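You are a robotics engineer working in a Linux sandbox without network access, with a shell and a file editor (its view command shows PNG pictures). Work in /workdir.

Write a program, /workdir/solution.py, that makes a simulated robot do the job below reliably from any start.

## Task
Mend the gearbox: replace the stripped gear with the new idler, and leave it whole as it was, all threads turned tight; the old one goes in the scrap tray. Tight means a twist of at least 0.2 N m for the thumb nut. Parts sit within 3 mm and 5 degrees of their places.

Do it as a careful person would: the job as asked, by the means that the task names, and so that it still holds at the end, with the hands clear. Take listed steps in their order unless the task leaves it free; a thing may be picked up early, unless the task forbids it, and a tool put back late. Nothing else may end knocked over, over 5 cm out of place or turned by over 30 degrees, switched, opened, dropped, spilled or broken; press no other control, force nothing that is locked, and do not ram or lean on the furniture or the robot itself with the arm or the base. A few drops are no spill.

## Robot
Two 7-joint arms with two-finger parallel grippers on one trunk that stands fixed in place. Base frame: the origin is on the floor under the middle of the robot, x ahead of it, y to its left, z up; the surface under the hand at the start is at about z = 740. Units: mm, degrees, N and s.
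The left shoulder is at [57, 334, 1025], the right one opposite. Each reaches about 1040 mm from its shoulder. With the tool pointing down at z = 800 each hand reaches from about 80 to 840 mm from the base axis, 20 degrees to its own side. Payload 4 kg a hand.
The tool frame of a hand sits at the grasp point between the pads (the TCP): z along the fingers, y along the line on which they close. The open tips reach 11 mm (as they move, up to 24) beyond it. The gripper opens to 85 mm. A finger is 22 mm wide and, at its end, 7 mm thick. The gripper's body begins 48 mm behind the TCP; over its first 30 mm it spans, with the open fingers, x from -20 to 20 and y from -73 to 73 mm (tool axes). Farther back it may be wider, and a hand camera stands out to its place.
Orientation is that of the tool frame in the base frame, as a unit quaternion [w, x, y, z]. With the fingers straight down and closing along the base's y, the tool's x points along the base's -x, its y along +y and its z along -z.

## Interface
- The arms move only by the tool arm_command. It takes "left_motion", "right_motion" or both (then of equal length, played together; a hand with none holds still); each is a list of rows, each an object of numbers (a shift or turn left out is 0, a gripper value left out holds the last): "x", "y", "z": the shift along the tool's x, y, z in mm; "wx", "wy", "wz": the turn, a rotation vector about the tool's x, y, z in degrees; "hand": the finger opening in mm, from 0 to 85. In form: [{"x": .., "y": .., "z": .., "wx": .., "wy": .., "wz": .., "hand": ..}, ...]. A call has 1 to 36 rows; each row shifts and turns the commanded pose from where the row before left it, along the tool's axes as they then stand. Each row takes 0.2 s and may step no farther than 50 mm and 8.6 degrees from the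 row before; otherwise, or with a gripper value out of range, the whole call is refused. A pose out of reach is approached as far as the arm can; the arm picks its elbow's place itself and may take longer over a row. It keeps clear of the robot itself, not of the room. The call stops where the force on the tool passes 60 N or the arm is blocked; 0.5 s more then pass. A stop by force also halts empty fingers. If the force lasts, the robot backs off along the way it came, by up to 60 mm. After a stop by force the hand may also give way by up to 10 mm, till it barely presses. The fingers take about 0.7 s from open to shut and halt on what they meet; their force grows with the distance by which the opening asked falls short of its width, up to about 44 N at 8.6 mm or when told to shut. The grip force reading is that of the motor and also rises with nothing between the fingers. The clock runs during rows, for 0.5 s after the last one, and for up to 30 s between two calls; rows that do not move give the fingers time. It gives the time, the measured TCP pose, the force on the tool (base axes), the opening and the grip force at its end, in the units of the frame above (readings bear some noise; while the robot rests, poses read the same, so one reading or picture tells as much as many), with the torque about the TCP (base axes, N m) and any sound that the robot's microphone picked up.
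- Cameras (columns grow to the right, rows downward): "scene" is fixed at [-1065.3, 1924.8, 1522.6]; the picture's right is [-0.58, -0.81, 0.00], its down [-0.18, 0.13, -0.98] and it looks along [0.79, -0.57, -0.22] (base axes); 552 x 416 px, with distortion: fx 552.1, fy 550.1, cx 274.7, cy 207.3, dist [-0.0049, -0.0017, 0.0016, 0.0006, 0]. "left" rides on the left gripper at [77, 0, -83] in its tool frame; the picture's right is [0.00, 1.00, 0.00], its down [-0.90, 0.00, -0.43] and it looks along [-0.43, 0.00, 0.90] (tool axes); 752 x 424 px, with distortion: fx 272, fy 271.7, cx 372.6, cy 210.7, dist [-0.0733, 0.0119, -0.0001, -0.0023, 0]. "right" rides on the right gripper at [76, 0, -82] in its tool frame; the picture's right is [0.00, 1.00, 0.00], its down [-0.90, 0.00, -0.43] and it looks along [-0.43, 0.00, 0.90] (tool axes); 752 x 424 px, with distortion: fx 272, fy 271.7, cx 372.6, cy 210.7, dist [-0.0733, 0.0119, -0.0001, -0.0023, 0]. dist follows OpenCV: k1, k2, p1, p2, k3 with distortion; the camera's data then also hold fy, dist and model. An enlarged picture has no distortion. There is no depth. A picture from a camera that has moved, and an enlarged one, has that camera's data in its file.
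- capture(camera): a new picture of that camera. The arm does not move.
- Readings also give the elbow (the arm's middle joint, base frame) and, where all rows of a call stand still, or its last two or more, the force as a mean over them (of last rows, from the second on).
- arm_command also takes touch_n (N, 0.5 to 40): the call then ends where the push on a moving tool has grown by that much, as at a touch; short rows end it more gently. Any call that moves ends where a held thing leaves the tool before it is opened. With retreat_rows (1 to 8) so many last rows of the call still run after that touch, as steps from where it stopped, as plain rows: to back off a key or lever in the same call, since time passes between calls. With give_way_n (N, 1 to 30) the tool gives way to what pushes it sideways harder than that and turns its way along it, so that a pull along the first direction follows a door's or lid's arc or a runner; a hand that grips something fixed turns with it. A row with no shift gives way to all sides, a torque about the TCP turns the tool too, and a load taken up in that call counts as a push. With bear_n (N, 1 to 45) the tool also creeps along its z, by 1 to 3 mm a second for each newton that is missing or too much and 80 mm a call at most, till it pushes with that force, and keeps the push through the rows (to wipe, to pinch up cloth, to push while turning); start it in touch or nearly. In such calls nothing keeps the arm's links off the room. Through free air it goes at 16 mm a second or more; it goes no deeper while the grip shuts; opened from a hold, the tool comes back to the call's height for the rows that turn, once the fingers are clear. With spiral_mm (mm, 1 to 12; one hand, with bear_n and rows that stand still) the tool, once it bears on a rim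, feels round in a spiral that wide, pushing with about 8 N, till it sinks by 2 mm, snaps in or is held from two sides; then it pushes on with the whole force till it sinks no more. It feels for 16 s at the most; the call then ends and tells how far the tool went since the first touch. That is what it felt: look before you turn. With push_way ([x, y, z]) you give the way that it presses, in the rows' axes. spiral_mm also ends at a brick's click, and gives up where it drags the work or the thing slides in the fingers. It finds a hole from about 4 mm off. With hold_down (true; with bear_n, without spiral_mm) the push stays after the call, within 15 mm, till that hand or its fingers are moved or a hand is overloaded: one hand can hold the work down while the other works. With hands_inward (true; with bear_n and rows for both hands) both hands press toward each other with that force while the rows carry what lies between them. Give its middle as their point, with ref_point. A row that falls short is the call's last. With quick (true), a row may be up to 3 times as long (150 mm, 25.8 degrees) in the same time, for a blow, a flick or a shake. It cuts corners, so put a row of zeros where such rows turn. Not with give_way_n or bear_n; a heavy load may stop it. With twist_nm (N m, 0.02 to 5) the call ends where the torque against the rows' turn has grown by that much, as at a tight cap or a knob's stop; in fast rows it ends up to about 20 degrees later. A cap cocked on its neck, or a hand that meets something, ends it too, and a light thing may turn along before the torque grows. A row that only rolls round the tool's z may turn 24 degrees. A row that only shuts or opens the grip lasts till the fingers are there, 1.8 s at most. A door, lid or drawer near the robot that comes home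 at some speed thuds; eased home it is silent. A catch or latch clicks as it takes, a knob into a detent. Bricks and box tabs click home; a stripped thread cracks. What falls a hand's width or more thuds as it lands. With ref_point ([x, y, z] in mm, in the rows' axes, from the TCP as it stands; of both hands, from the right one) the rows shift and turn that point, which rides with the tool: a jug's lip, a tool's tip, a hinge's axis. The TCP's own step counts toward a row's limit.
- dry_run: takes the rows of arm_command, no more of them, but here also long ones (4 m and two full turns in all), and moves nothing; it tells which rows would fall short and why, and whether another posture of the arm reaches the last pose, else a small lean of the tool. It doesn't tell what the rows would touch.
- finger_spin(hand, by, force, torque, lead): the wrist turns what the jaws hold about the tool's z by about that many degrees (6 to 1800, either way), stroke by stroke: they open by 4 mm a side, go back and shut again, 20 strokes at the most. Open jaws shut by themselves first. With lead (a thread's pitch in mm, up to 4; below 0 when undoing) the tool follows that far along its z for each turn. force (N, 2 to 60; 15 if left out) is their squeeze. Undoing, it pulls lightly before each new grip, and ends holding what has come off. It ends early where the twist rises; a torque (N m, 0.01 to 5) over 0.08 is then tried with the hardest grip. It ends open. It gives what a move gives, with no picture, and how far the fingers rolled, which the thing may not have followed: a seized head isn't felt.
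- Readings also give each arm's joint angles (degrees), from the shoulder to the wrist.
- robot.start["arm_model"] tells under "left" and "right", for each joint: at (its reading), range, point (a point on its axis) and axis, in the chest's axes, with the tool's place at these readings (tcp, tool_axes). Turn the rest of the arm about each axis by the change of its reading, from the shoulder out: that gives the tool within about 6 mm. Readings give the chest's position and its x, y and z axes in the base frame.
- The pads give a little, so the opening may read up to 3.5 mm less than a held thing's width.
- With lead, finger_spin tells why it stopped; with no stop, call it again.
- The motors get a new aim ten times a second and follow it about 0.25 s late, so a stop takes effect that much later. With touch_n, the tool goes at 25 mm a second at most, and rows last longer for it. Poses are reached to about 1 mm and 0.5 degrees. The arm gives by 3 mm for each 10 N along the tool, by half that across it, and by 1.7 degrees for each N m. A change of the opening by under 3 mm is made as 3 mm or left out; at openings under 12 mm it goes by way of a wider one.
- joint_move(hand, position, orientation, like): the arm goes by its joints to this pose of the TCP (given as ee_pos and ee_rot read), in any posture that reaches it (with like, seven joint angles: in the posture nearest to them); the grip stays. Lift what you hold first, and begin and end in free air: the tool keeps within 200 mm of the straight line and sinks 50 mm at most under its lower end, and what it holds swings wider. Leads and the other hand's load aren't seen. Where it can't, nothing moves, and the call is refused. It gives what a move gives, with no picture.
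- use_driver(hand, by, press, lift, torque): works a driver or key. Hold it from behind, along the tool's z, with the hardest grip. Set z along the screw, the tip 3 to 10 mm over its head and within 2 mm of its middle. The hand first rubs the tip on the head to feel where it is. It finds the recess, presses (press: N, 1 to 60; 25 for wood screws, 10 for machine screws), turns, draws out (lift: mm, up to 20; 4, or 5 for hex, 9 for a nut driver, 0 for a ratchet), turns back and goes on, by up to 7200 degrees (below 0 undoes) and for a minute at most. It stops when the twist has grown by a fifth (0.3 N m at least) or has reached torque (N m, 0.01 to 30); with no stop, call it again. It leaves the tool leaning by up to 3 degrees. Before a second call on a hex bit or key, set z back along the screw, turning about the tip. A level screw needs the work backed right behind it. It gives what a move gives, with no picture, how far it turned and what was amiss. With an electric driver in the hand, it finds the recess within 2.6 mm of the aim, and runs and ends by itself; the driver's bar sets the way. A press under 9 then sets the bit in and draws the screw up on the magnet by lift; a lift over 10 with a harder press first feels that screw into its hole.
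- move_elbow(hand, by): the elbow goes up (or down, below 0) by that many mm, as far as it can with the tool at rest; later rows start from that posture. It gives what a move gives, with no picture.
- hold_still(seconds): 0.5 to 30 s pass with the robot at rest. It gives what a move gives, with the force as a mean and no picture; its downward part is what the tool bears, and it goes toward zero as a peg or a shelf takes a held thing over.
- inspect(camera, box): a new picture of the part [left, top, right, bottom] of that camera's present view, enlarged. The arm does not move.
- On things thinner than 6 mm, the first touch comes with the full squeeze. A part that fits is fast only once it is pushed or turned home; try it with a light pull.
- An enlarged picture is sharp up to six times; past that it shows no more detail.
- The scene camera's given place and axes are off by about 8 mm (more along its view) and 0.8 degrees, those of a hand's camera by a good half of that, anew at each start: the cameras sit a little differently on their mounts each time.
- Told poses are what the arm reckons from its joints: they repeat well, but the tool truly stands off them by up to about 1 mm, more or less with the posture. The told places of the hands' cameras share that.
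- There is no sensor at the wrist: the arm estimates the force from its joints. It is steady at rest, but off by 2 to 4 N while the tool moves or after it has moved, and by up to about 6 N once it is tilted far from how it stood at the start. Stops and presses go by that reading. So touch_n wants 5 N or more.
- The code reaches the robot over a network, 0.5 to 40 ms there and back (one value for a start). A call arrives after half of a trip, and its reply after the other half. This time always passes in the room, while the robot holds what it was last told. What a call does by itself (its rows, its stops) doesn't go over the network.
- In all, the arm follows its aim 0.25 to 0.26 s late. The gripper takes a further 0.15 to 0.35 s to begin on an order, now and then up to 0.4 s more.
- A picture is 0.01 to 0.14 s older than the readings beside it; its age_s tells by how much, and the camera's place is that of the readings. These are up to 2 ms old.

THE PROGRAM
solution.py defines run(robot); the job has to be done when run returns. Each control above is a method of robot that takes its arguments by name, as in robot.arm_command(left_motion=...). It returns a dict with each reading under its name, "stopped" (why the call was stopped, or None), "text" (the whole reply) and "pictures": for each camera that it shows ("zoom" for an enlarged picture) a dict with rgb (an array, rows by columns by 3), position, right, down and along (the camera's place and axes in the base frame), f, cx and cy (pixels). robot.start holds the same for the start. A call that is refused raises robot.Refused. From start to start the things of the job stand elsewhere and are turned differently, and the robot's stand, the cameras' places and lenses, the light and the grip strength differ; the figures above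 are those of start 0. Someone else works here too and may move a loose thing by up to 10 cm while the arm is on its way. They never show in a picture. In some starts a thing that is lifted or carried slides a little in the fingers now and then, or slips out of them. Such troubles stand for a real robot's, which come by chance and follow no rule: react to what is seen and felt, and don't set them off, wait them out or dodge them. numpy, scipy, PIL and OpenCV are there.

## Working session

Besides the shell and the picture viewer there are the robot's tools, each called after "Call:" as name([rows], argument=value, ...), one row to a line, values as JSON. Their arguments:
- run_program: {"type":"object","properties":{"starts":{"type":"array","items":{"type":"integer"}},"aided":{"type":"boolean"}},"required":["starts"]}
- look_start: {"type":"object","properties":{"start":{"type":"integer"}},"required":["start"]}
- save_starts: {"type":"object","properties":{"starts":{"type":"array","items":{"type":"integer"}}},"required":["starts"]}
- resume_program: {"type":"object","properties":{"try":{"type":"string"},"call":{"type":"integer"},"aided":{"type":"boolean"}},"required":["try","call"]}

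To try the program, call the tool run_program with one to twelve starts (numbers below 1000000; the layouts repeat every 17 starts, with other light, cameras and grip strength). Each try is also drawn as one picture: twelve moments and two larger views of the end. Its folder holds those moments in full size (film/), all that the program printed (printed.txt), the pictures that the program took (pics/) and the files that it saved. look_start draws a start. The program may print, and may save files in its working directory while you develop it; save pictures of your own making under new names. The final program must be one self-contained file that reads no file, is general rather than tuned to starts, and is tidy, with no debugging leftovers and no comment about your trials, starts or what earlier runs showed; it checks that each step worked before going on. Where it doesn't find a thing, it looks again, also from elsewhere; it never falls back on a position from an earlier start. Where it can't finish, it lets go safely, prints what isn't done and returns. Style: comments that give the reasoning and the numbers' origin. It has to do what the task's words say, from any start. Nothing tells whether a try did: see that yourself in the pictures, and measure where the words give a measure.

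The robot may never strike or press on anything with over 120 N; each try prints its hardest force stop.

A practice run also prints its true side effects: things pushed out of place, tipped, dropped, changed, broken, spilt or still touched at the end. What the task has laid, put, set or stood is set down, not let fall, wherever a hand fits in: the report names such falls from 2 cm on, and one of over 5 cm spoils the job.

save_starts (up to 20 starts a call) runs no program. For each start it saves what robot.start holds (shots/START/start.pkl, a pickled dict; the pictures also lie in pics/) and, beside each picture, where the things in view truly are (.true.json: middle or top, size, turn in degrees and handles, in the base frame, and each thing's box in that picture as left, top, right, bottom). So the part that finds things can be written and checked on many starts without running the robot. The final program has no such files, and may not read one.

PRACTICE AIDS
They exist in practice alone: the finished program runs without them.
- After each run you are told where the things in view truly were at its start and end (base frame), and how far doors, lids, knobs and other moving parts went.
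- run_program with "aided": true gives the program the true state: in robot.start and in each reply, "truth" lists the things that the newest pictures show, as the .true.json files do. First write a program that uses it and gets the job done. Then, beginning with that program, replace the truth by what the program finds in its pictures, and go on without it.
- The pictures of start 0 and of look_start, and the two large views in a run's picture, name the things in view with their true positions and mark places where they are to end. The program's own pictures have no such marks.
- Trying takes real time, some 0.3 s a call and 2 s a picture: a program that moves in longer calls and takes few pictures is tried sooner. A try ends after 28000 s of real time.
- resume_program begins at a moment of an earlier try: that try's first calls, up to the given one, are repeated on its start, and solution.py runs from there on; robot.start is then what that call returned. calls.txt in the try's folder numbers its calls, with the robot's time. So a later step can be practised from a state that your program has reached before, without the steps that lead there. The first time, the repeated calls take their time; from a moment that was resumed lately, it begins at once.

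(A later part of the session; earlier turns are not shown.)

```bash
cd /workdir && ls && wc -l src/* && cat dev/build.py && cat src/00_head.py
```

```text
dev
pics
runs
shots
solution.py
src
start0
   129 src/00_head.py
   218 src/10_vision.py
   272 src/15_lie.py
   129 src/20_box.py
   242 src/30_hand.py
   148 src/40_map.py
   288 src/50_work.py
   310 src/55_rescue.py
   466 src/60_job.py
  2202 total
import glob,sys,re
s=''.join(open(f).read() for f in sorted(glob.glob('/workdir/src/*.py')))
if 'final' in sys.argv:
    s=''.join(l for l in s.splitlines(True) if not l.rstrip().endswith('#DBG'))
else:
    s+=open('/workdir/dev/debug_tail.py').read()
    if len(sys.argv)>1: s+=open(sys.argv[1]).read()
open('/workdir/solution.py','w').write(s)
compile(s,'solution.py','exec'); print(len(s.splitlines()),'lines')
"""Mend the gearbox: nuts off, cover off, stripped gear to the scrap tray, new idler in,
cover on, nuts on and tight.

Everything is found with the hand cameras. Each hand first calibrates its camera on the
gearbox, since the mounts are off by several mm. Every part has a round, flat top face with
a bore, and the two circles of that face give its place, on the bench and in the fingers.
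Units are mm, degrees, N and N m, in the robot's base frame.
"""
import copy
from collections import namedtuple
from itertools import chain, product

import cv2
import numpy as np
from scipy import ndimage
from scipy.optimize import least_squares
from scipy.spatial.transform import Rotation

# ---------------------------------------------------------------------------- the parts
# Sizes were measured in rectified close-ups. Heights count from the bench top, and places
# on the gearbox from its middle, along its length toward the brass pinion.
BENCH_Z = 740.0                 # "about", by the task; the calibration refines it
STUD_AT = (84.0, -84.0)
SHAFT_AT = 13.4                 # the idler's shaft, under the cover's knob
BUSH_BACK = 50.4                # from there back to the output shaft and the cover's bush
GEAR_SEAT, COVER_SEAT, NUT_SEAT = 27.0, 50.0, 55.0
SHAFT_TOP, STUD_TOP = 57.0, 68.5
KNOB_HEIGHT, BUSH_DOWN = 13.0, 10.0     # from the knob's top down to the plate, and to the bush's top
GEAR_FACE = 10.0                # thickness of the toothed disc
TEETH, PITCH_RADIUS, ROOT_RADIUS = 24, 24.0, 21.5
TOOTH_FLANK = ((22.6, 1.4, 9.0), (24.5, 1.0, 20.0))     # radius, half thickness, slope
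THREAD_PITCH = 1.0              # M6
THREAD_LENGTH = 6.0             # a nut rises this far before it is free
PINION_AT, PINION_RADIUS, PINION_TOP = 50.0, 16.0, 40.0
BOX_HALF, BASE_HEIGHT = (122.0, 41.0), 5.0      # the gearbox's base plate
TUB_HALF, TUB_HEIGHT = (99.0, 35.0), 37.0       # the housing on it
COVER_HALF = (98.0, 25.0)
TRAY_HALF, TRAY_HEIGHT, TRAY_FLOOR = (55.0, 45.0), 25.0, 4.0
BUSH_RINGS, NUT_FOOT_RINGS = (6.2, 4.15), (7.2, 4.1)


class Kind(namedtuple("Kind", "name colour rings body height radius depth")):
    """rings: radii of the flat top's rim and of its bore's chamfer. body: its cylinders, each as
    radius, from and to (down from the top); the first is where it is gripped. depth: how far
    below the top the fingertips reach, 2 to 4 mm short of what lies beneath."""

    @property
    def width(self):
        return 2 * self.body[0][0]

    @property
    def widest(self):
        return int(np.argmax([radius for radius, _, _ in self.body]))

    @property
    def pivot(self):
        """From the top face down to the middle of the widest cylinder, which rules the outline."""
        return float(np.mean(self.body[self.widest][1:]))

    def shapes(self, most=np.inf):
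        """Its convex pieces as corner points, with the top face's middle at 0 and its axis along z.
        most: a radius to cut them down to."""
        rim = np.array([heading(angle) for angle in range(0, 360, 15)])
        shapes = [np.vstack([min(radius, most) * rim - down * UP for down in ends]) for radius, *ends in self.body]
        if self is COVER:
            shapes.append(np.array([(a * COVER_HALF[0] - SHAFT_AT, b * COVER_HALF[1], -down)
                                    for a in np.linspace(-1, 1, 9) for b in (-1, 1)
                                    for down in (KNOB_HEIGHT, self.height)]))
        return shapes


GEAR_BODY = ((10.0, 0.0, 12.5), (26.0, 12.5, 22.5))
NUT = Kind("thumb nut", "brass", (12.1, 4.1), ((13.0, 0.0, 11.0), (7.7, 11.0, 19.0)), 19.0, 13.0, 14.0)
COVER = Kind("cover", "white", (10.2, 4.15), ((11.0, 0.0, KNOB_HEIGHT),), 18.0, 25.0, 10.5)
OLD_GEAR = Kind("stripped gear", "beige", (9.15, 4.0), GEAR_BODY, 22.5, 26.0, 10.0)
IDLER = Kind("idler", "white", (9.15, 4.0), GEAR_BODY, 22.5, 26.0, 10.0)

UP = np.array([0.0, 0.0, 1.0])


class Failed(Exception):
    """A step could not be done, even after trying again."""


class Mishap(Exception):
    """Something went wrong that another try may put right."""


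class Slip(Mishap):
    """A part left the fingers."""


def heading(angle):
    return np.array([np.cos(np.radians(angle)), np.sin(np.radians(angle)), 0.0])


def bearing(vector):
    return float(np.degrees(np.arctan2(vector[1], vector[0])))


def wrap(angle, period=360.0):
    return (angle + period / 2) % period - period / 2


def gap(a, b):
    """Horizontal distance."""
    return float(np.hypot(a[0] - b[0], a[1] - b[1]))


def at_height(point, z):
    return np.array([point[0], point[1], z], float)


def turn(rotation_vector):
    return Rotation.from_rotvec(np.asarray(rotation_vector, float), degrees=True).as_matrix()


def tilt_onto(start, end):
    """The least rotation (as a vector) that takes one unit vector onto another."""
    axis = np.cross(start, end)
    size = np.linalg.norm(axis)
    return axis * np.degrees(np.arctan2(size, start @ end)) / max(size, 1e-9)


def slant(normal):
    """Angle between a unit vector and the vertical."""
    return float(np.degrees(np.arccos(np.clip(normal[2], -1, 1))))
```

```bash
cd /workdir && cat src/10_vision.py
```

```text
# ---------------------------------------------------------------------------- pictures
class Eye:
    """What has been learnt about one hand camera."""

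    def __init__(self):
        self.error = np.zeros(6)    # its true pose in the told one: shift, rotation vector
        self.bench_tint = None      # the bench's colour as this camera sees it


class View:
    """One picture with its camera; it always uses the eye's newest calibration."""

    def __init__(self, picture, eye):
        self.eye = eye
        self.rgb = np.ascontiguousarray(picture["rgb"])
        self.told_place = np.asarray(picture["position"], float)
        self.told_axes = np.array([picture[k] for k in ("right", "down", "along")], float).T
        self.focal = np.array([picture["f"], picture.get("fy", picture["f"])], float)
        self.centre = np.array([picture["cx"], picture["cy"]], float)
        self.dist = np.asarray(picture.get("dist", np.zeros(5)), float)
        self.size = np.array(self.rgb.shape[1::-1])
        self._colours = None

    def camera(self, error=None):
        error = self.eye.error if error is None else error
        return self.told_place + self.told_axes @ error[:3], self.told_axes @ turn(error[3:])

    def project(self, points, error=None):
        place, axes = self.camera(error)
        local = (np.asarray(points, float) - place) @ axes
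        depth = np.maximum(local[..., 2], 1e-3)
        x, y = local[..., 0] / depth, local[..., 1] / depth
        r2 = np.minimum(x * x + y * y, 5.0)     # beyond the picture's corners the model folds back
        k1, k2, p1, p2, k3 = self.dist
        gain = 1 + r2 * (k1 + r2 * (k2 + r2 * k3))
        xc, yc = np.clip(x, -3, 3), np.clip(y, -3, 3)
        u = x * gain + 2 * p1 * xc * yc + p2 * (r2 + 2 * xc * xc)
        v = y * gain + p1 * (r2 + 2 * yc * yc) + 2 * p2 * xc * yc
        return np.clip(np.stack([u, v], -1) * self.focal + self.centre, -1e4, 1e4)

    def rays(self, pixels):
        flat = ((np.reshape(pixels, (-1, 2)) - self.centre) / self.focal)[:, None, :]
        ideal = cv2.undistortPoints(flat, np.eye(3), self.dist)[:, 0]
        rays = np.c_[ideal, np.ones(len(ideal))] @ self.camera()[1].T
        return rays.reshape(np.shape(pixels)[:-1] + (3,))

    def on_plane(self, pixels, z):
        place, rays = self.camera()[0], self.rays(pixels)
        return place + rays * ((z - place[2]) / np.minimum(rays[..., 2], -1e-3))[..., None]

    def sees(self, points, border=0.0):
        pixels = self.project(points)
        return np.all((pixels >= border) & (pixels <= self.size - 1 - border), -1)

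    def sample(self, image, points, outside=cv2.BORDER_CONSTANT):
        """The image's values at a two-dimensional array of world points."""
        pixels = self.project(points).astype(np.float32)
        return cv2.remap(image, pixels[..., 0], pixels[..., 1], cv2.INTER_LINEAR, borderMode=outside)

    def pixel_size(self, point):
        place, axes = self.camera()
        return float(max((point - place) @ axes[:, 2], 1.0) / self.focal[0])

    def colours(self):
        """Masks of the colours that matter. The cameras' casts differ a lot, so hues are log
        ratios (red/green, blue/green) taken relative to the green bench top."""
        if self._colours is None:
            logs = np.log(cv2.GaussianBlur(self.rgb.astype(np.float32), (0, 0), 0.9) + 8)
            tint, level = logs[..., ::2] - logs[..., 1:2], logs[..., 1]
            if self.eye.bench_tint is None:
                self.eye.bench_tint = find_bench_tint(tint[level > np.log(70)])
            red, blue = np.moveaxis(tint - self.eye.bench_tint, -1, 0)
            bench = (np.abs(red) < 0.095) & (np.abs(blue) < 0.13) & (level > np.log(55))
            light = level - (np.median(level[bench]) if bench.any() else np.log(160))
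            bench &= light > -0.36      # polished steel mirrors the bench, but darker
            warmth, scarlet = red - blue, (red > 0.85) & (blue > -0.25) & (light > -2.4)
            self._colours = {
                "bench": bench,
                "white": (red > 0.1) & (red < 0.36) & (blue > -0.05) & (blue < 0.35) & (light > -0.45),
                "beige": (warmth > 0.3) & (warmth < 0.95) & (light > -0.8) & (red < 0.45),
                "brass": (warmth > 0.5) & (blue < -0.2) & (light > -1.5) & ~scarlet,
                "blue": (warmth < -0.16) & (light > -1.6),
                "red": scarlet,
                "glare": self.rgb[..., 0] > 235,
            }
        return self._colours

    def without(self, shapes, keep):
        """The same view, with its colours only in the mask to keep and outside these convex shapes."""
        for points in shapes:
            cv2.fillConvexPoly(keep, cv2.convexHull(self.project(points).astype(np.int32)), 0)
        other = copy.copy(self)
        other._colours = {name: mask & (keep > 0) for name, mask in self.colours().items()}
        return other


def find_bench_tint(tints):
    """The greenest of the large colour clusters; the floor and the leaflets are redder."""
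    counts, red, blue = np.histogram2d(*tints.T, bins=100, range=[[-1, 1], [-1.3, 0.7]])
    mass = ndimage.uniform_filter(counts, 5) * 25 / len(tints)
    smooth = ndimage.gaussian_filter(counts, 1.2)
    peaks = np.argwhere((smooth == ndimage.maximum_filter(smooth, 7)) & (mass > 0.04))
    if not len(peaks):
        peaks = np.argwhere(smooth == smooth.max())
    centres = np.c_[red[peaks[:, 0]], blue[peaks[:, 1]]] + 0.01
    best = centres[np.argmin(2 * centres[:, 0] + np.maximum(centres[:, 1], 0) * 4)]
    return np.median(tints[np.all(np.abs(tints - best) < 0.07, 1)], 0)


# ---------------------------------------------------------------------------- round faces
Face = namedtuple("Face", "centre normal quality")


def plane_axes(normal):
    first = np.cross([0.0, 1.0, 0.0], normal)
    first /= np.linalg.norm(first)
    return first, np.cross(normal, first)


def frame_of(normal):
    return np.c_[(*plane_axes(normal), normal)]


def edge_field(image):
    """Edge directions as doubled angles, so that dark-to-light and light-to-dark agree, with
    a weight that saturates: polished metal makes any contrast from faint to glaring."""
    gx = cv2.Sobel(image, cv2.CV_32F, 0, 1, scale=0.125)
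    gy = cv2.Sobel(image, cv2.CV_32F, 1, 0, scale=0.125)
    xx, yy, xy = (gx * gx).sum(-1), (gy * gy).sum(-1), (gx * gy).sum(-1)
    scale = xx + yy + max(20.0, 6 * float(np.median(xx + yy)))
    return (xx - yy) / scale, 2 * xy / scale


def search_face(view, rings, guess, reach, normal=UP, decoys=()):
    """Where, within reach of the guess and in its plane, the edges best form these circles;
    but not in line with a decoy."""
    step = float(np.clip(view.pixel_size(guess), 0.2, 0.45))
    inner = int(np.ceil((max(rings) + 1.5) / step))
    half = inner + int(np.ceil(reach / step))
    ex, ey = plane_axes(normal)
    a, b = np.mgrid[-half:half + 1, -half:half + 1] * step
    image = view.sample(view.rgb, guess + a[..., None] * ex + b[..., None] * ey, cv2.BORDER_REPLICATE)
    field = edge_field(cv2.GaussianBlur(image.astype(np.float32), (0, 0), 0.8))
    a, b = np.mgrid[-inner:inner + 1, -inner:inner + 1] * step
    radius, angle = np.hypot(a, b), 2 * np.arctan2(b, a)
    bands = [np.exp(-0.5 * ((radius - r) / step) ** 2) for r in rings]
    weight = sum(band / band.sum() for band in bands) / len(rings)
    score = sum(cv2.matchTemplate(part, (weight * wave(angle)).astype(np.float32), cv2.TM_CCORR)
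                for part, wave in zip(field, (np.cos, np.sin)))
    middle, eye = half - inner, view.camera()[0]
    for decoy in decoys:
        behind = eye + (decoy - eye) * ((guess - eye) @ normal) / min((decoy - eye) @ normal, -1.0) - guess
        cv2.circle(score, (int(behind @ ey / step) + middle, int(behind @ ex / step) + middle), int(7 / step), 0, -1)
    i, j = np.unravel_index(np.argmax(score), score.shape)
    return guess + (i - middle) * step * ex + (j - middle) * step * ey, float(score[i, j])


def ring_edges(view, image, rings, centre, normal, span):
    """Rays through the strongest edge within span of each circle, every 5 degrees."""
    ex, ey = plane_axes(normal)
    angles = np.radians(np.arange(0, 360, 5.0))
    spokes = np.tile(np.outer(np.cos(angles), ex) + np.outer(np.sin(angles), ey), (len(rings), 1))
    radii = np.repeat(rings, len(angles))
    offsets = np.linspace(-span, span, 25)
    points = centre + spokes[:, None] * (radii[:, None] + offsets)[..., None]
    profile = view.sample(image, points, cv2.BORDER_REPLICATE)
    slope = np.linalg.norm(np.gradient(profile, offsets, axis=1), axis=2)
    slope = ndimage.gaussian_filter1d(slope, 1.5, axis=1, mode="nearest")
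    peak = np.zeros(slope.shape, bool)
    peak[:, 1:-1] = (slope[:, 1:-1] >= slope[:, :-2]) & (slope[:, 1:-1] > slope[:, 2:])
    ranked = slope * peak * np.exp(-0.5 * (offsets / (0.6 * span)) ** 2)
    rows, best = np.arange(len(radii)), np.clip(ranked.argmax(1), 1, len(offsets) - 2)
    before, here, after = (slope[rows, best + k] for k in (-1, 0, 1))
    shift = np.clip(0.5 * (before - after) / np.minimum(before - 2 * here + after, -1e-6), -1, 1)
    edges = centre + spokes * (radii + offsets[best] + shift * (offsets[1] - offsets[0]))[:, None]
    # Below some 4 grey levels a pixel it is grain, not an edge.
    good = peak[rows, best] & (here * view.pixel_size(centre) > 4) & view.sees(edges, 1)
    return edges[good] - view.camera()[0], radii[good], len(radii)


def fit_face(view, rings, centre, normal=UP, free=2):
    """Refine a face's pose. free: 2 keeps it in its plane, 3 also takes its distance from its
    size, 5 also its tilt from its shape. The quality is the share of the circles that fits."""
    image = cv2.GaussianBlur(view.rgb.astype(np.float32), (0, 0), 0.7)
    place, grain = view.camera()[0], max(0.06, 0.35 * view.pixel_size(centre))
    # Glare makes a face look broader, outward and into its bore alike; then that is fitted, too.
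    midway = np.mean(rings) * np.array([[heading(angle) for angle in range(0, 360, 30)]]) @ frame_of(normal).T
    glares = int(np.median(view.sample(image, centre + midway)[..., 1]) > 245)
    for span in (0.8, 0.55, 0.45):
        rays, radii, total = ring_edges(view, image, rings, centre, normal, max(span, 5 * grain))
        if len(radii) < 0.2 * total:
            return Face(centre, normal, 0.0)
        ex, ey = plane_axes(normal)

        def posed(values):
            v = np.r_[values[:free], np.zeros(5 - free)]
            return centre + v[0] * ex + v[1] * ey + v[2] * normal, turn(v[3] * ex + v[4] * ey) @ normal

        def misfit(values):
            c, n = posed(values)
            hits = place + rays * ((c - place) @ n / (rays @ n))[:, None]
            spread = glares * np.clip(values[-1], -0.1, 0.4) * np.sign(radii - np.mean(rings))
            return np.linalg.norm(hits - c, axis=1) - radii - spread

        result = least_squares(misfit, np.zeros(free + glares), loss="cauchy", f_scale=grain, max_nfev=30)
        centre, normal = posed(result.x)
    return Face(centre, normal, float(np.sum(np.abs(result.fun) < 2 * grain) / total))


def find_face(view, rings, guess, reach, free=2, heights=(0.0,), normal=UP):
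    """The best face near the guess; heights are tried along the line of sight."""
    sight = guess - view.camera()[0]
    starts = [search_face(view, rings, guess + sight * h / (sight @ normal), reach, normal) for h in heights]
    starts.sort(key=lambda start: -start[1])
    faces = [fit_face(view, rings, centre, normal, free) for centre, _ in starts[:2]]
    return max(faces, key=lambda face: face.quality)
```

```bash
cd /workdir && cat src/15_lie.py src/20_box.py
```

```text
# ---------------------------------------------------------------------------- fallen parts
class Lie(namedtuple("Lie", "face frame quality")):
    """How a part lies: the middle of its top face, and its axes as a matrix's columns."""

    @property
    def axis(self):
        return self.frame[:, 2]

    def shapes(self, kind, most=np.inf):
        return [self.face + shape @ self.frame.T for shape in kind.shapes(most)]


def tipped_frames(most, step):
    """Frames whose axes are spread evenly, up to that angle from the vertical."""
    return [turn(azimuth * UP) @ turn([0.0, tip, 0.0]) for tip in np.arange(0, most + 1, step)
            for azimuth in np.linspace(0, 360, max(1, round(360 * np.sin(np.radians(tip)) / step)), endpoint=False)]


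class Screen:
    """A view's evidence for a colour, on a plane through a point and square to the line of sight.
    The colour counts for a part and the bench against it. Glare within a nut's radius of the
    colour may well be on the part; anything else may be behind it or hide it."""

    def __init__(self, view, colour, point, reach, cell):
        self.eye, self.point, self.cell = view.camera()[0], point, cell
        self.sight = (point - self.eye) / np.linalg.norm(point - self.eye)
        self.axes = np.array(plane_axes(-self.sight))
        self.half = int(reach / cell)
        masks = view.colours()
        to_colour = cv2.distanceTransform((~masks[colour]).astype(np.uint8), cv2.DIST_L2, 3) * view.pixel_size(point)
        glare = masks["glare"] & (to_colour < NUT.radius)
        evidence = np.select([masks[colour], masks["bench"] | masks["red"] | masks["blue"], glare],
                             [1.0, -1.0, 0.7], -0.3).astype(np.float32)
        steps = np.moveaxis(np.mgrid[-self.half:self.half + 1, -self.half:self.half + 1], 0, -1) * cell
        self.evidence = view.sample(evidence, point + steps @ self.axes)

    def cells(self, points):
        """Where points appear, in cells from the middle."""
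        rays = points - self.eye
        hits = self.eye + rays * ((self.point - self.eye) @ self.sight / (rays @ self.sight))[:, None]
        return (hits - self.point) @ self.axes.T / self.cell

    def sums(self, shapes):
        """The evidence within the shapes' outline in mm2, for every shift of it."""
        corners = [self.cells(shape) for shape in shapes]
        half = int(np.abs(np.vstack(corners)).max()) + 1
        mask = np.zeros((2 * half + 1,) * 2, np.uint8)
        for points in corners:
            hull = cv2.convexHull(((points[:, ::-1] + half) * 16).astype(np.int32))
            cv2.fillConvexPoly(mask, hull, 1, shift=4)
        return cv2.filter2D(self.evidence, -1, mask.astype(np.float32), borderType=cv2.BORDER_CONSTANT) * self.cell ** 2


def match_body(views, kind, lie, search, bench, height_at):
    """The lie near this one whose outlines suit the views best. search: how far it may shift and
    in what steps, then how far it may tip and in what steps. The quality is the evidence over
    the area that the part shows when upright."""
    reach, step, most, angle = search
    pivot = lie.face - lie.axis * kind.pivot
    offsets = np.stack(np.meshgrid(*(np.arange(-r, r + 0.1, step) for r in reach)), -1).reshape(-1, 3)
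    screens = [Screen(view, kind.colour, pivot, 1.3 * max(reach) + kind.radius + 8, max(0.4, step / 2)) for view in views]
    spots = [tuple(np.clip(np.round(s.cells(pivot + offsets)).astype(int) + s.half, 0, 2 * s.half).T) for s in screens]
    best, highest = lie._replace(quality=-np.inf), height_at(pivot + offsets) - bench
    for frame in lie.frame @ np.array(tipped_frames(most, angle)):
        trial = Lie(pivot + frame[:, 2] * kind.pivot, frame, 0.0)
        # Teeth and gaps even out at a gear's pitch circle.
        shapes = trial.shapes(kind, PITCH_RADIUS)
        score = np.mean([s.sums(shapes)[spot] for s, spot in zip(screens, spots)], 0) / (np.pi * kind.radius ** 2)
        # It can be neither in the bench nor in the air, and is likelier on it than on something else.
        over = np.vstack(trial.shapes(kind))[:, 2].min() + offsets[:, 2] - bench
        score -= np.where((over < -2) | (over > highest), 9.0, np.clip(over - 1, 0, 4) * 0.008)
        k = int(np.argmax(score))
        if score[k] > best.quality:
            best = Lie(trial.face + offsets[k], frame, float(score[k]))
    return best


def bore_evidence(views, kind, lie):
    """How clearly the views show the bore's mouth where this lie has it, beyond the 0.35 that
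    any edges may score."""
    total = 0.0
    for view in views:
        sight = view.camera()[0] - lie.face
        facing = sight @ lie.axis / np.linalg.norm(sight)
        if abs(facing) > 0.5:
            mouth = lie.face - lie.axis * kind.height * (facing < 0)
            total += max(0.0, search_face(view, kind.rings[1:], mouth, 3.0, lie.axis * np.sign(facing))[1] - 0.35)
    return total / len(views)


def is_nut_top(view, face):
    """The bore alone fits half of the circles, at either end of a nut, and in dull light the top's
    rim adds little. So the fit has to be better than that of the foot's circles."""
    foot = find_face(view, NUT_FOOT_RINGS, face.centre, 4.0, 3, normal=face.normal)
    return face.quality > max(0.6, foot.quality + 0.12)


def find_body(views, kind, guess, bench, height_at):
    """How a nut or gear lies near the guess, from its outlines: roughly, then ever more finely."""
    def refined(lie, *searches):
        for search in searches:
            lie = match_body(views, kind, lie, search, bench, height_at)
        return lie

    fine = ((3, 3, 4), 0.5, 16, 4)
    lie = refined(Lie(at_height(guess, bench + 45 + kind.pivot), np.eye(3), 0.0),
                  ((42, 42, 42), 3.0, 180, 45), ((12, 12, 18), 1.5, 180, 15), fine)
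    # From above, the widest cylinder hides much of the rest, so a lie the other way up may have
    # nearly the same outline. The bore's mouth tells them apart.
    other = Lie(lie.face - 2 * kind.pivot * lie.axis, lie.frame @ turn([180.0, 0, 0]), 0.0)
    other = refined(other, ((9, 9, 15), 1.5, 135 if kind is NUT else 30, 15 if kind is NUT else 10), fine)
    dbg('   sides', [(round(slant(x.axis)), round(x.quality, 2), round(bore_evidence(views, kind, x), 2)) for x in (lie, other)])  #DBG
    lie = max(lie, other, key=lambda lie: lie.quality + 0.8 * bore_evidence(views, kind, lie))
    if kind is NUT and lie.quality > 0.3:
        # A nut's foot lies in the dark, so the top face tells more surely whether it is upright.
        faces = [find_face(view, kind.rings, lie.face + (UP - lie.axis) * kind.pivot, 6.0, 3) for view in views]
        tops = [face.centre for view, face in zip(views, faces) if is_nut_top(view, face)]
        if len(tops) > 1:
            return Lie(np.mean(tops, 0), np.eye(3), lie.quality)
    # Outlines give the slant to 10 degrees. On the bench a part rests on its side or its top,
    # and a nut also on both its rims.
    for rest in (90.0, 180.0, 58.0) if kind is NUT else (90.0, 180.0):
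        if abs(slant(lie.axis) - rest) < 13 and np.vstack(lie.shapes(kind))[:, 2].min() < bench + 4:
            frame = turn(bearing(lie.axis) * UP) @ turn([0.0, rest, 0.0])
            return Lie(lie.face + (frame[:, 2] - lie.axis) * kind.pivot, frame, lie.quality)
    return lie


# ---------------------------------------------------------------------------- cover and gears by their edges
def circles(radii, count, x, down):
    """Points round level circles, each with its tangent."""
    return [(*(radius * heading(angle) + [x, 0, -down]), *heading(angle + 90))
            for radius in radii for angle in np.arange(count) * 360 / count]


def cover_lines(from_below):
    """The circles at the near ends of the knob and the bush, then both rims of the clear plate."""
    lines = (circles(COVER.rings, KNOB_POINTS // 2, 0.0, KNOB_HEIGHT if from_below else 0.0)
             + circles(BUSH_RINGS, 18, -BUSH_BACK, KNOB_HEIGHT if from_below else BUSH_DOWN))
    for side, down in product((-1, 1), (KNOB_HEIGHT, COVER.height)):
        lines += [(x - SHAFT_AT, side * COVER_HALF[1], -down, 1, 0, 0) for x in np.linspace(-88, 88, 20)]
        lines += [(side * COVER_HALF[0] - SHAFT_AT, y, -down, 0, 1, 0) for y in np.linspace(-15, 15, 5)]
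    return lines


def gear_lines():
    """The circles on the hub, then each tooth's flanks and the root beside it."""
    down = IDLER.height - GEAR_FACE
    tooth = [((x, side * y, -down), heading(-side * slope)) for x, y, slope in TOOTH_FLANK for side in (-1, 1)]
    tooth += [(ROOT_RADIUS * heading(angle) - down * UP, heading(angle + 90)) for angle in (6.5, 8.5)]
    teeth = [np.reshape(tooth @ turn(k * 360 / TEETH * UP), (-1, 6)) for k in range(TEETH)]
    return np.vstack([circles(IDLER.rings, TEETH, 0.0, 0.0), *teeth])


KNOB_POINTS = 48
COVER_LINES = np.array([cover_lines(False), cover_lines(True)])
GEAR_LINES = np.array([gear_lines()] * 2)
CLEAR_FIT = 0.33                # a true fit gives 0.4 to 0.8, by the light
TILT_DOUBT = 3.0                # a round part's shape tells its tilt to a degree or two only


class Matcher:
    """Fits a part's lines, as seen from above and from below, to the edges in some views. A round
    face alone won't do here: the steel knob may mirror the very colour of the bench, and in
    bright light the idler's hub is white on white."""

    ROUGH, FINE = 2.2, 0.7      # pixels by which the edges are smeared

    def __init__(self, views, lines):
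        self.views, self.lines = views, lines
        fields = [np.dstack(edge_field(cv2.GaussianBlur(view.rgb.astype(np.float32), (0, 0), 0.8))) for view in views]
        self.fields = {blur: [cv2.GaussianBlur(field, (0, 0), blur) for field in fields]
                       for blur in (self.ROUGH, self.FINE)}

    def best(self, faces, frames, blur=ROUGH, count=None):
        """The best of these poses, by the first so many points. Foreshortened lines count for less."""
        scores, to_world = np.zeros(len(faces)), frames.transpose(0, 2, 1)
        for view, field in zip(self.views, self.fields[blur]):
            below = np.sum((view.camera()[0] - faces) * frames[..., 2], 1) < -KNOB_HEIGHT
            lines = self.lines[below.astype(int), :count]
            points = faces[:, None] + lines[..., :3] @ to_world
            pixels = view.project(points)
            u, v = np.moveaxis(view.project(points + lines[..., 3:] @ to_world) - pixels, -1, 0)
            cos, sin = np.moveaxis(cv2.remap(field, pixels.astype(np.float32), None, cv2.INTER_LINEAR), -1, 0)
            agreement = (cos * (u * u - v * v) - 2 * sin * u * v) / (np.hypot(u, v) + 1e-9)
            scores += agreement.mean(1) * view.pixel_size(faces[0]) / len(self.views)
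        k = int(np.argmax(scores))
        return Lie(faces[k], frames[k], float(scores[k]))

    def refine(self, lie, turns):
        """By random steps that shrink. turns: the degrees about each axis that move the lines as
        much as a millimetre does. Along the line of sight it takes longer steps, too."""
        random, sight = np.random.default_rng(0), lie.face - self.views[0].camera()[0]
        ways = np.vstack([np.eye(3), 3 * sight / np.linalg.norm(sight)])
        for size in 1.5 * 0.83 ** np.arange(16):
            steps = random.normal(size=(200, 7)) * size * (random.random((200, 7)) < 0.4)
            steps[0] = 0.0
            lie = self.best(lie.face + steps[:, :4] @ ways, lie.frame @ turn(steps[:, 4:] * turns),
                            self.ROUGH if size > 0.5 else self.FINE)
        return lie


def cover_around(matcher, centre, normal, most=0, over=False):
    """The cover whose knob has its top there (with over, its foot), tipped by most degrees or
    less from that normal. Rings and edges abound in the gearbox, so it counts only if its
    bush is seen to be brass."""
    frames = np.array([frame_of(normal) @ tip @ turn(spin * UP) @ turn([180.0 * over, 0, 0])
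                       for tip in tipped_frames(most, 6) for spin in np.arange(0, 360, 2.0 if most else 0.5)])
    lie = matcher.refine(matcher.best(centre + over * KNOB_HEIGHT * frames[..., 2], frames), (4.0, 1.5, 1.0))
    bush = np.array(circles([np.mean(BUSH_RINGS)], 18, -BUSH_BACK, BUSH_DOWN + 1))[None, :, :3]
    brass = max(view.sample(view.colours()["brass"].astype(np.float32), lie.face + bush @ lie.frame.T).mean()
                for view in matcher.views)
    return lie if brass > 0.5 else lie._replace(quality=0.0)


def gear_around(matcher, guess, normal, reach, heights):
    """The gear whose hub has its top within reach of the guess, or of places on the same line of sight."""
    sight, frame = guess - matcher.views[0].camera()[0], frame_of(normal)
    grid = np.mgrid[-reach:reach:0.8, -reach:reach:0.8].reshape(2, -1).T @ frame.T[:2]
    starts = [matcher.best(guess + sight * height / (sight @ normal) + grid, np.array([frame @ turn(phase * UP)] * len(grid)))
              for height in heights for phase in np.arange(0, 360 / TEETH, 2.5)]
    level = matcher.refine(max(starts, key=lambda lie: lie.quality), (0.0, 0.0, 2.0))
    tipped = matcher.refine(level, (4.0, 4.0, 2.0))
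    return tipped if np.linalg.norm(tilt_onto(normal, tipped.axis)) > TILT_DOUBT else level


def likely_knobs(view, guess, bench, decoys):
    """Round faces of the knob's size near the guess, at any slant that this view can tell.
    decoys: where other round faces are known to be."""
    sight = guess - view.camera()[0]
    starts = [(*search_face(view, COVER.rings, guess + sight * (bench + height - guess[2]) / sight[2], 70.0, normal, decoys), normal)
              for height in (20, 45, 70) for normal in np.array(tipped_frames(66, 22))[..., 2]
              if normal @ sight < -0.45 * np.linalg.norm(sight)]
    pixels = []
    for centre, _, normal in sorted(starts, key=lambda start: -start[1]):
        if len(pixels) < 12 and sum(np.linalg.norm(view.project(centre) - other) < 15 for other in pixels) < 3:
            pixels.append(view.project(centre))
            yield fit_face(view, COVER.rings, centre, normal, 5)


def find_cover(views, guess, bench, decoys):
    """How the cover lies near the guess. One view suggests the knob, all of them tell its distance,
    and the bush and the plate's rim tell the rest. The knob looks alike from above and below."""
    matcher, knobs, chosen = Matcher(views, COVER_LINES), [], []
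    for view in views:
        for knob in likely_knobs(view, guess, bench, decoys):
            ray = knob.centre - view.camera()[0]
            faces = knob.centre + np.outer(np.arange(-30, 30), ray / np.linalg.norm(ray))
            knobs.append(matcher.best(faces, np.array([frame_of(knob.normal)] * len(faces)), count=KNOB_POINTS))
    for knob in sorted(knobs, key=lambda knob: -knob.quality):
        if all(np.linalg.norm(knob.face - other) > 4 for other in [*decoys, *(other.face for other in chosen)]):
            chosen.append(knob)
    return max((cover_around(matcher, knob.face, knob.axis, 12, over) for knob in chosen[:8] for over in (False, True)),
               key=lambda lie: lie.quality, default=Lie(guess, np.eye(3), 0.0))


def measure(view, kind, guess, normal, reach, heights, may_tip):
    """From one close view: how a part lies whose top face is near the guess, or None. The frame's
    first axis is along the cover or toward a tooth."""
    if kind in (OLD_GEAR, IDLER):
        lie = gear_around(Matcher([view], GEAR_LINES), guess, normal, reach, heights)
        return lie if lie.quality > CLEAR_FIT else None
    face = find_face(view, kind.rings, guess, reach, 5 if may_tip else 2 if kind is COVER else 3, heights, normal)
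    dbg('   face', kind.name, 'q %.2f' % face.quality, 'tilt %.1f' % slant(face.normal))  #DBG
    if may_tip and (kind is COVER or np.linalg.norm(tilt_onto(normal, face.normal)) < TILT_DOUBT):
        face = fit_face(view, kind.rings, face.centre, normal, 3)._replace(quality=face.quality)
    if kind is COVER:
        lie = cover_around(Matcher([view], COVER_LINES), face.centre, normal, 18 * may_tip)
        return lie if lie.quality > CLEAR_FIT else None
    return Lie(face.centre, frame_of(face.normal), face.quality) if is_nut_top(view, face) else None


# ---------------------------------------------------------------------------- the gearbox
class Box(namedtuple("Box", "middle yaw")):
    """The gearbox's pose: its middle on the bench top, and the bearing of its length."""

    def point(self, along, height=0.0, across=0.0):
        return self.middle + along * heading(self.yaw) + across * heading(self.yaw + 90) + height * UP


# How the closed gearbox looks from above: colour, radius, height, places (along, across), weight.
GEARBOX_LOOK = (
    ("brass", 10, NUT_SEAT + 12, [(along, 0) for along in STUD_AT], 1.0),
    ("blue", 24, GEAR_SEAT + GEAR_FACE, [(SHAFT_AT - BUSH_BACK, 0)], 1.5),
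    ("blue", 8, 5, [(along, across) for along in (-111, 111) for across in (-12, 12)], 0.25),
    ("blue", 20, GEAR_SEAT + GEAR_FACE, [(25, 0)], -1.0),
    ("brass", 10, NUT_SEAT + 12, [(along, across) for along in STUD_AT for across in (-40, 40)], -0.5),
    ("bench", 14, GEAR_SEAT, [(-60, 0), (0, 0), (60, 0)], -0.5),
    ("bench", 10, 0, [(along, across) for along in (-90, 0, 90) for across in (-80, 80)], 0.25),
)


def match_gearbox(views):
    """The pose within the arms' reach that best explains the views, and its score."""
    cell = 3.0
    x, y = np.mgrid[200:1000:cell, -700:700:cell]
    layers = []
    for colour, radius, height, places, weight in GEARBOX_LOOK:
        points = np.stack([x, y, np.full_like(x, BENCH_Z + height)], -1)
        seen = [view.sample(view.colours()[colour].astype(np.float32), points) for view in views]
        size = (int(round(1.8 * radius / cell)) | 1,) * 2
        shares = [cv2.blur(part, size) for part in seen]
        # A finger may hide a mark in one view, so the best view speaks for a mark.
        layers.append((np.max(shares, 0) if weight > 0 else np.mean(shares, 0), places, weight))
    best = (-np.inf, None)
    for yaw in range(-180, 180, 4):
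        score = np.zeros(x.shape, np.float32)
        for layer, places, weight in layers:
            for along, across in places:
                dx, dy, _ = (along * heading(yaw) + across * heading(yaw + 90)) / cell
                score += weight * cv2.warpAffine(layer, np.float32([[1, 0, -dy], [0, 1, -dx]]), x.shape[::-1])
        i, j = np.unravel_index(np.argmax(score), score.shape)
        if score[i, j] > best[0]:
            best = (float(score[i, j]), Box(np.array([x[i, j], y[i, j], BENCH_Z]), float(yaw)))
    return best[1], best[0]


def gearbox_marks(box):
    """The round faces on the closed gearbox: their circles and their places."""
    return ([(NUT.rings, box.point(along, NUT_SEAT + NUT.height)) for along in STUD_AT]
            + [(COVER.rings, box.point(SHAFT_AT, COVER_SEAT + COVER.height))])


def adjust(eye, box, sightings):
    """Fit the camera's error and the gearbox's pose to sightings (view, mark, pixel, distance).
    Gives the gearbox and each sighting's miss in mm."""
    views = list({id(s[0]): s[0] for s in sightings}.values())

    def misses(values):
        error, marks = values[:6], gearbox_marks(Box(values[6:9], values[9]))
        result = []
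        for view, mark, pixel, distance in sightings:
            point = marks[mark][1] + values[10:].reshape(-1, 3)[views.index(view)]
            across = (view.project(point, error) - pixel) * distance / view.focal[0]
            # A circle's size tells its distance some ten times less well than its place.
            result.append([*across, 0.1 * (np.linalg.norm(point - view.camera(error)[0]) - distance)])
        return np.array(result)

    def residuals(values):
        # Spreads by the task: the mount some 5 mm and 0.5 degrees, each told pose up to 1 mm.
        soft = np.arcsinh(misses(values).ravel() / 0.15)
        return np.r_[soft, values[:3] / 5, values[3:6] / 0.5, (values[8] - BENCH_Z) / 2, values[10:] / 0.4]

    values = least_squares(residuals, np.r_[eye.error, box.middle, box.yaw, np.zeros(3 * len(views))]).x
    eye.error = values[:6]
    return Box(values[6:9], float(values[9])), np.linalg.norm(misses(values), axis=1)


def sight_marks(view, box, reach):
    """The gearbox's round faces that show well in this view."""
    sightings = []
    for mark, (rings, place) in enumerate(gearbox_marks(box)):
        if view.sees(place, 15):
            face = find_face(view, rings, place, reach, 3, (0.0, -7.0, 7.0) if reach > 8 else (0.0,))
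            if face.quality > 0.6 and abs(face.centre[2] - place[2]) < 2 + reach:
                distance = np.linalg.norm(face.centre - view.camera()[0])
                sightings.append((view, mark, view.project(face.centre), distance))
    return sightings


def round_patches(views, colour, radius, z, area):
    """Places in the area (an array of points) where a view shows a lone round patch of the
    colour, most distinct first."""
    cell = float(area[1, 0, 0] - area[0, 0, 0])
    points = np.dstack([area[..., :2], np.full(area.shape[:2], z)])
    span = int((radius + 18) / cell) + 1
    distance = np.hypot(*np.mgrid[-span:span + 1, -span:span + 1]) * cell
    inner, outer = distance <= radius - 1, (distance > radius + 8) & (distance < radius + 18)
    kernel = (inner / inner.sum() - outer / outer.sum()).astype(np.float32)
    score = np.max([cv2.filter2D(view.sample(view.colours()[colour].astype(np.float32), points), -1, kernel)
                    for view in views], 0)
    smooth = cv2.GaussianBlur(score, (0, 0), 1.0)
    peaks = (smooth == ndimage.maximum_filter(smooth, 2 * span + 1)) & (score > 0.4)
    order = np.argsort(-score[peaks])
    return list(zip(points[peaks][order], score[peaks][order]))


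def match_tray(views, area, allowed):
    """The red tray's footprint and the share of it that is seen red. Bare bench within the
    outline counts against a place, and red outside; what is hidden counts neither way."""
    cell = float(area[1, 0, 0] - area[0, 0, 0])
    points = np.dstack([area[..., :2], np.full(area.shape[:2], BENCH_Z + TRAY_HEIGHT / 2)])
    red, bench = (np.mean([view.sample(view.colours()[colour].astype(np.float32), points) for view in views], 0)
                  for colour in ("red", "bench"))
    seen = np.maximum(red + bench, 0.5 / len(views))
    red, bench = red / seen, bench / seen
    span = int((np.hypot(*TRAY_HALF) + 20) / cell)
    dx, dy = np.mgrid[-span:span + 1, -span:span + 1] * cell
    best = (-np.inf, None, 0.0)
    for yaw in range(0, 180, 6):
        c, s, _ = heading(yaw)
        beyond = np.maximum(np.abs(dx * c + dy * s) - TRAY_HALF[0], np.abs(dy * c - dx * s) - TRAY_HALF[1])
        inner, outer = (beyond <= 0).astype(np.float32), ((beyond > 0) & (beyond < 20)).astype(np.float32)
        share = cv2.filter2D(red, -1, inner / inner.sum())
        score = share + cv2.filter2D(bench - red, -1, outer / inner.sum() / 2) - cv2.filter2D(bench, -1, inner / inner.sum())
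        i, j = np.unravel_index(np.argmax(np.where(allowed, score, -9)), score.shape)
        if score[i, j] > best[0]:
            best = (score[i, j], Footprint(at_height(points[i, j], BENCH_Z), yaw, TRAY_HALF, TRAY_HEIGHT), share[i, j])
    return best[1], float(best[2])
```

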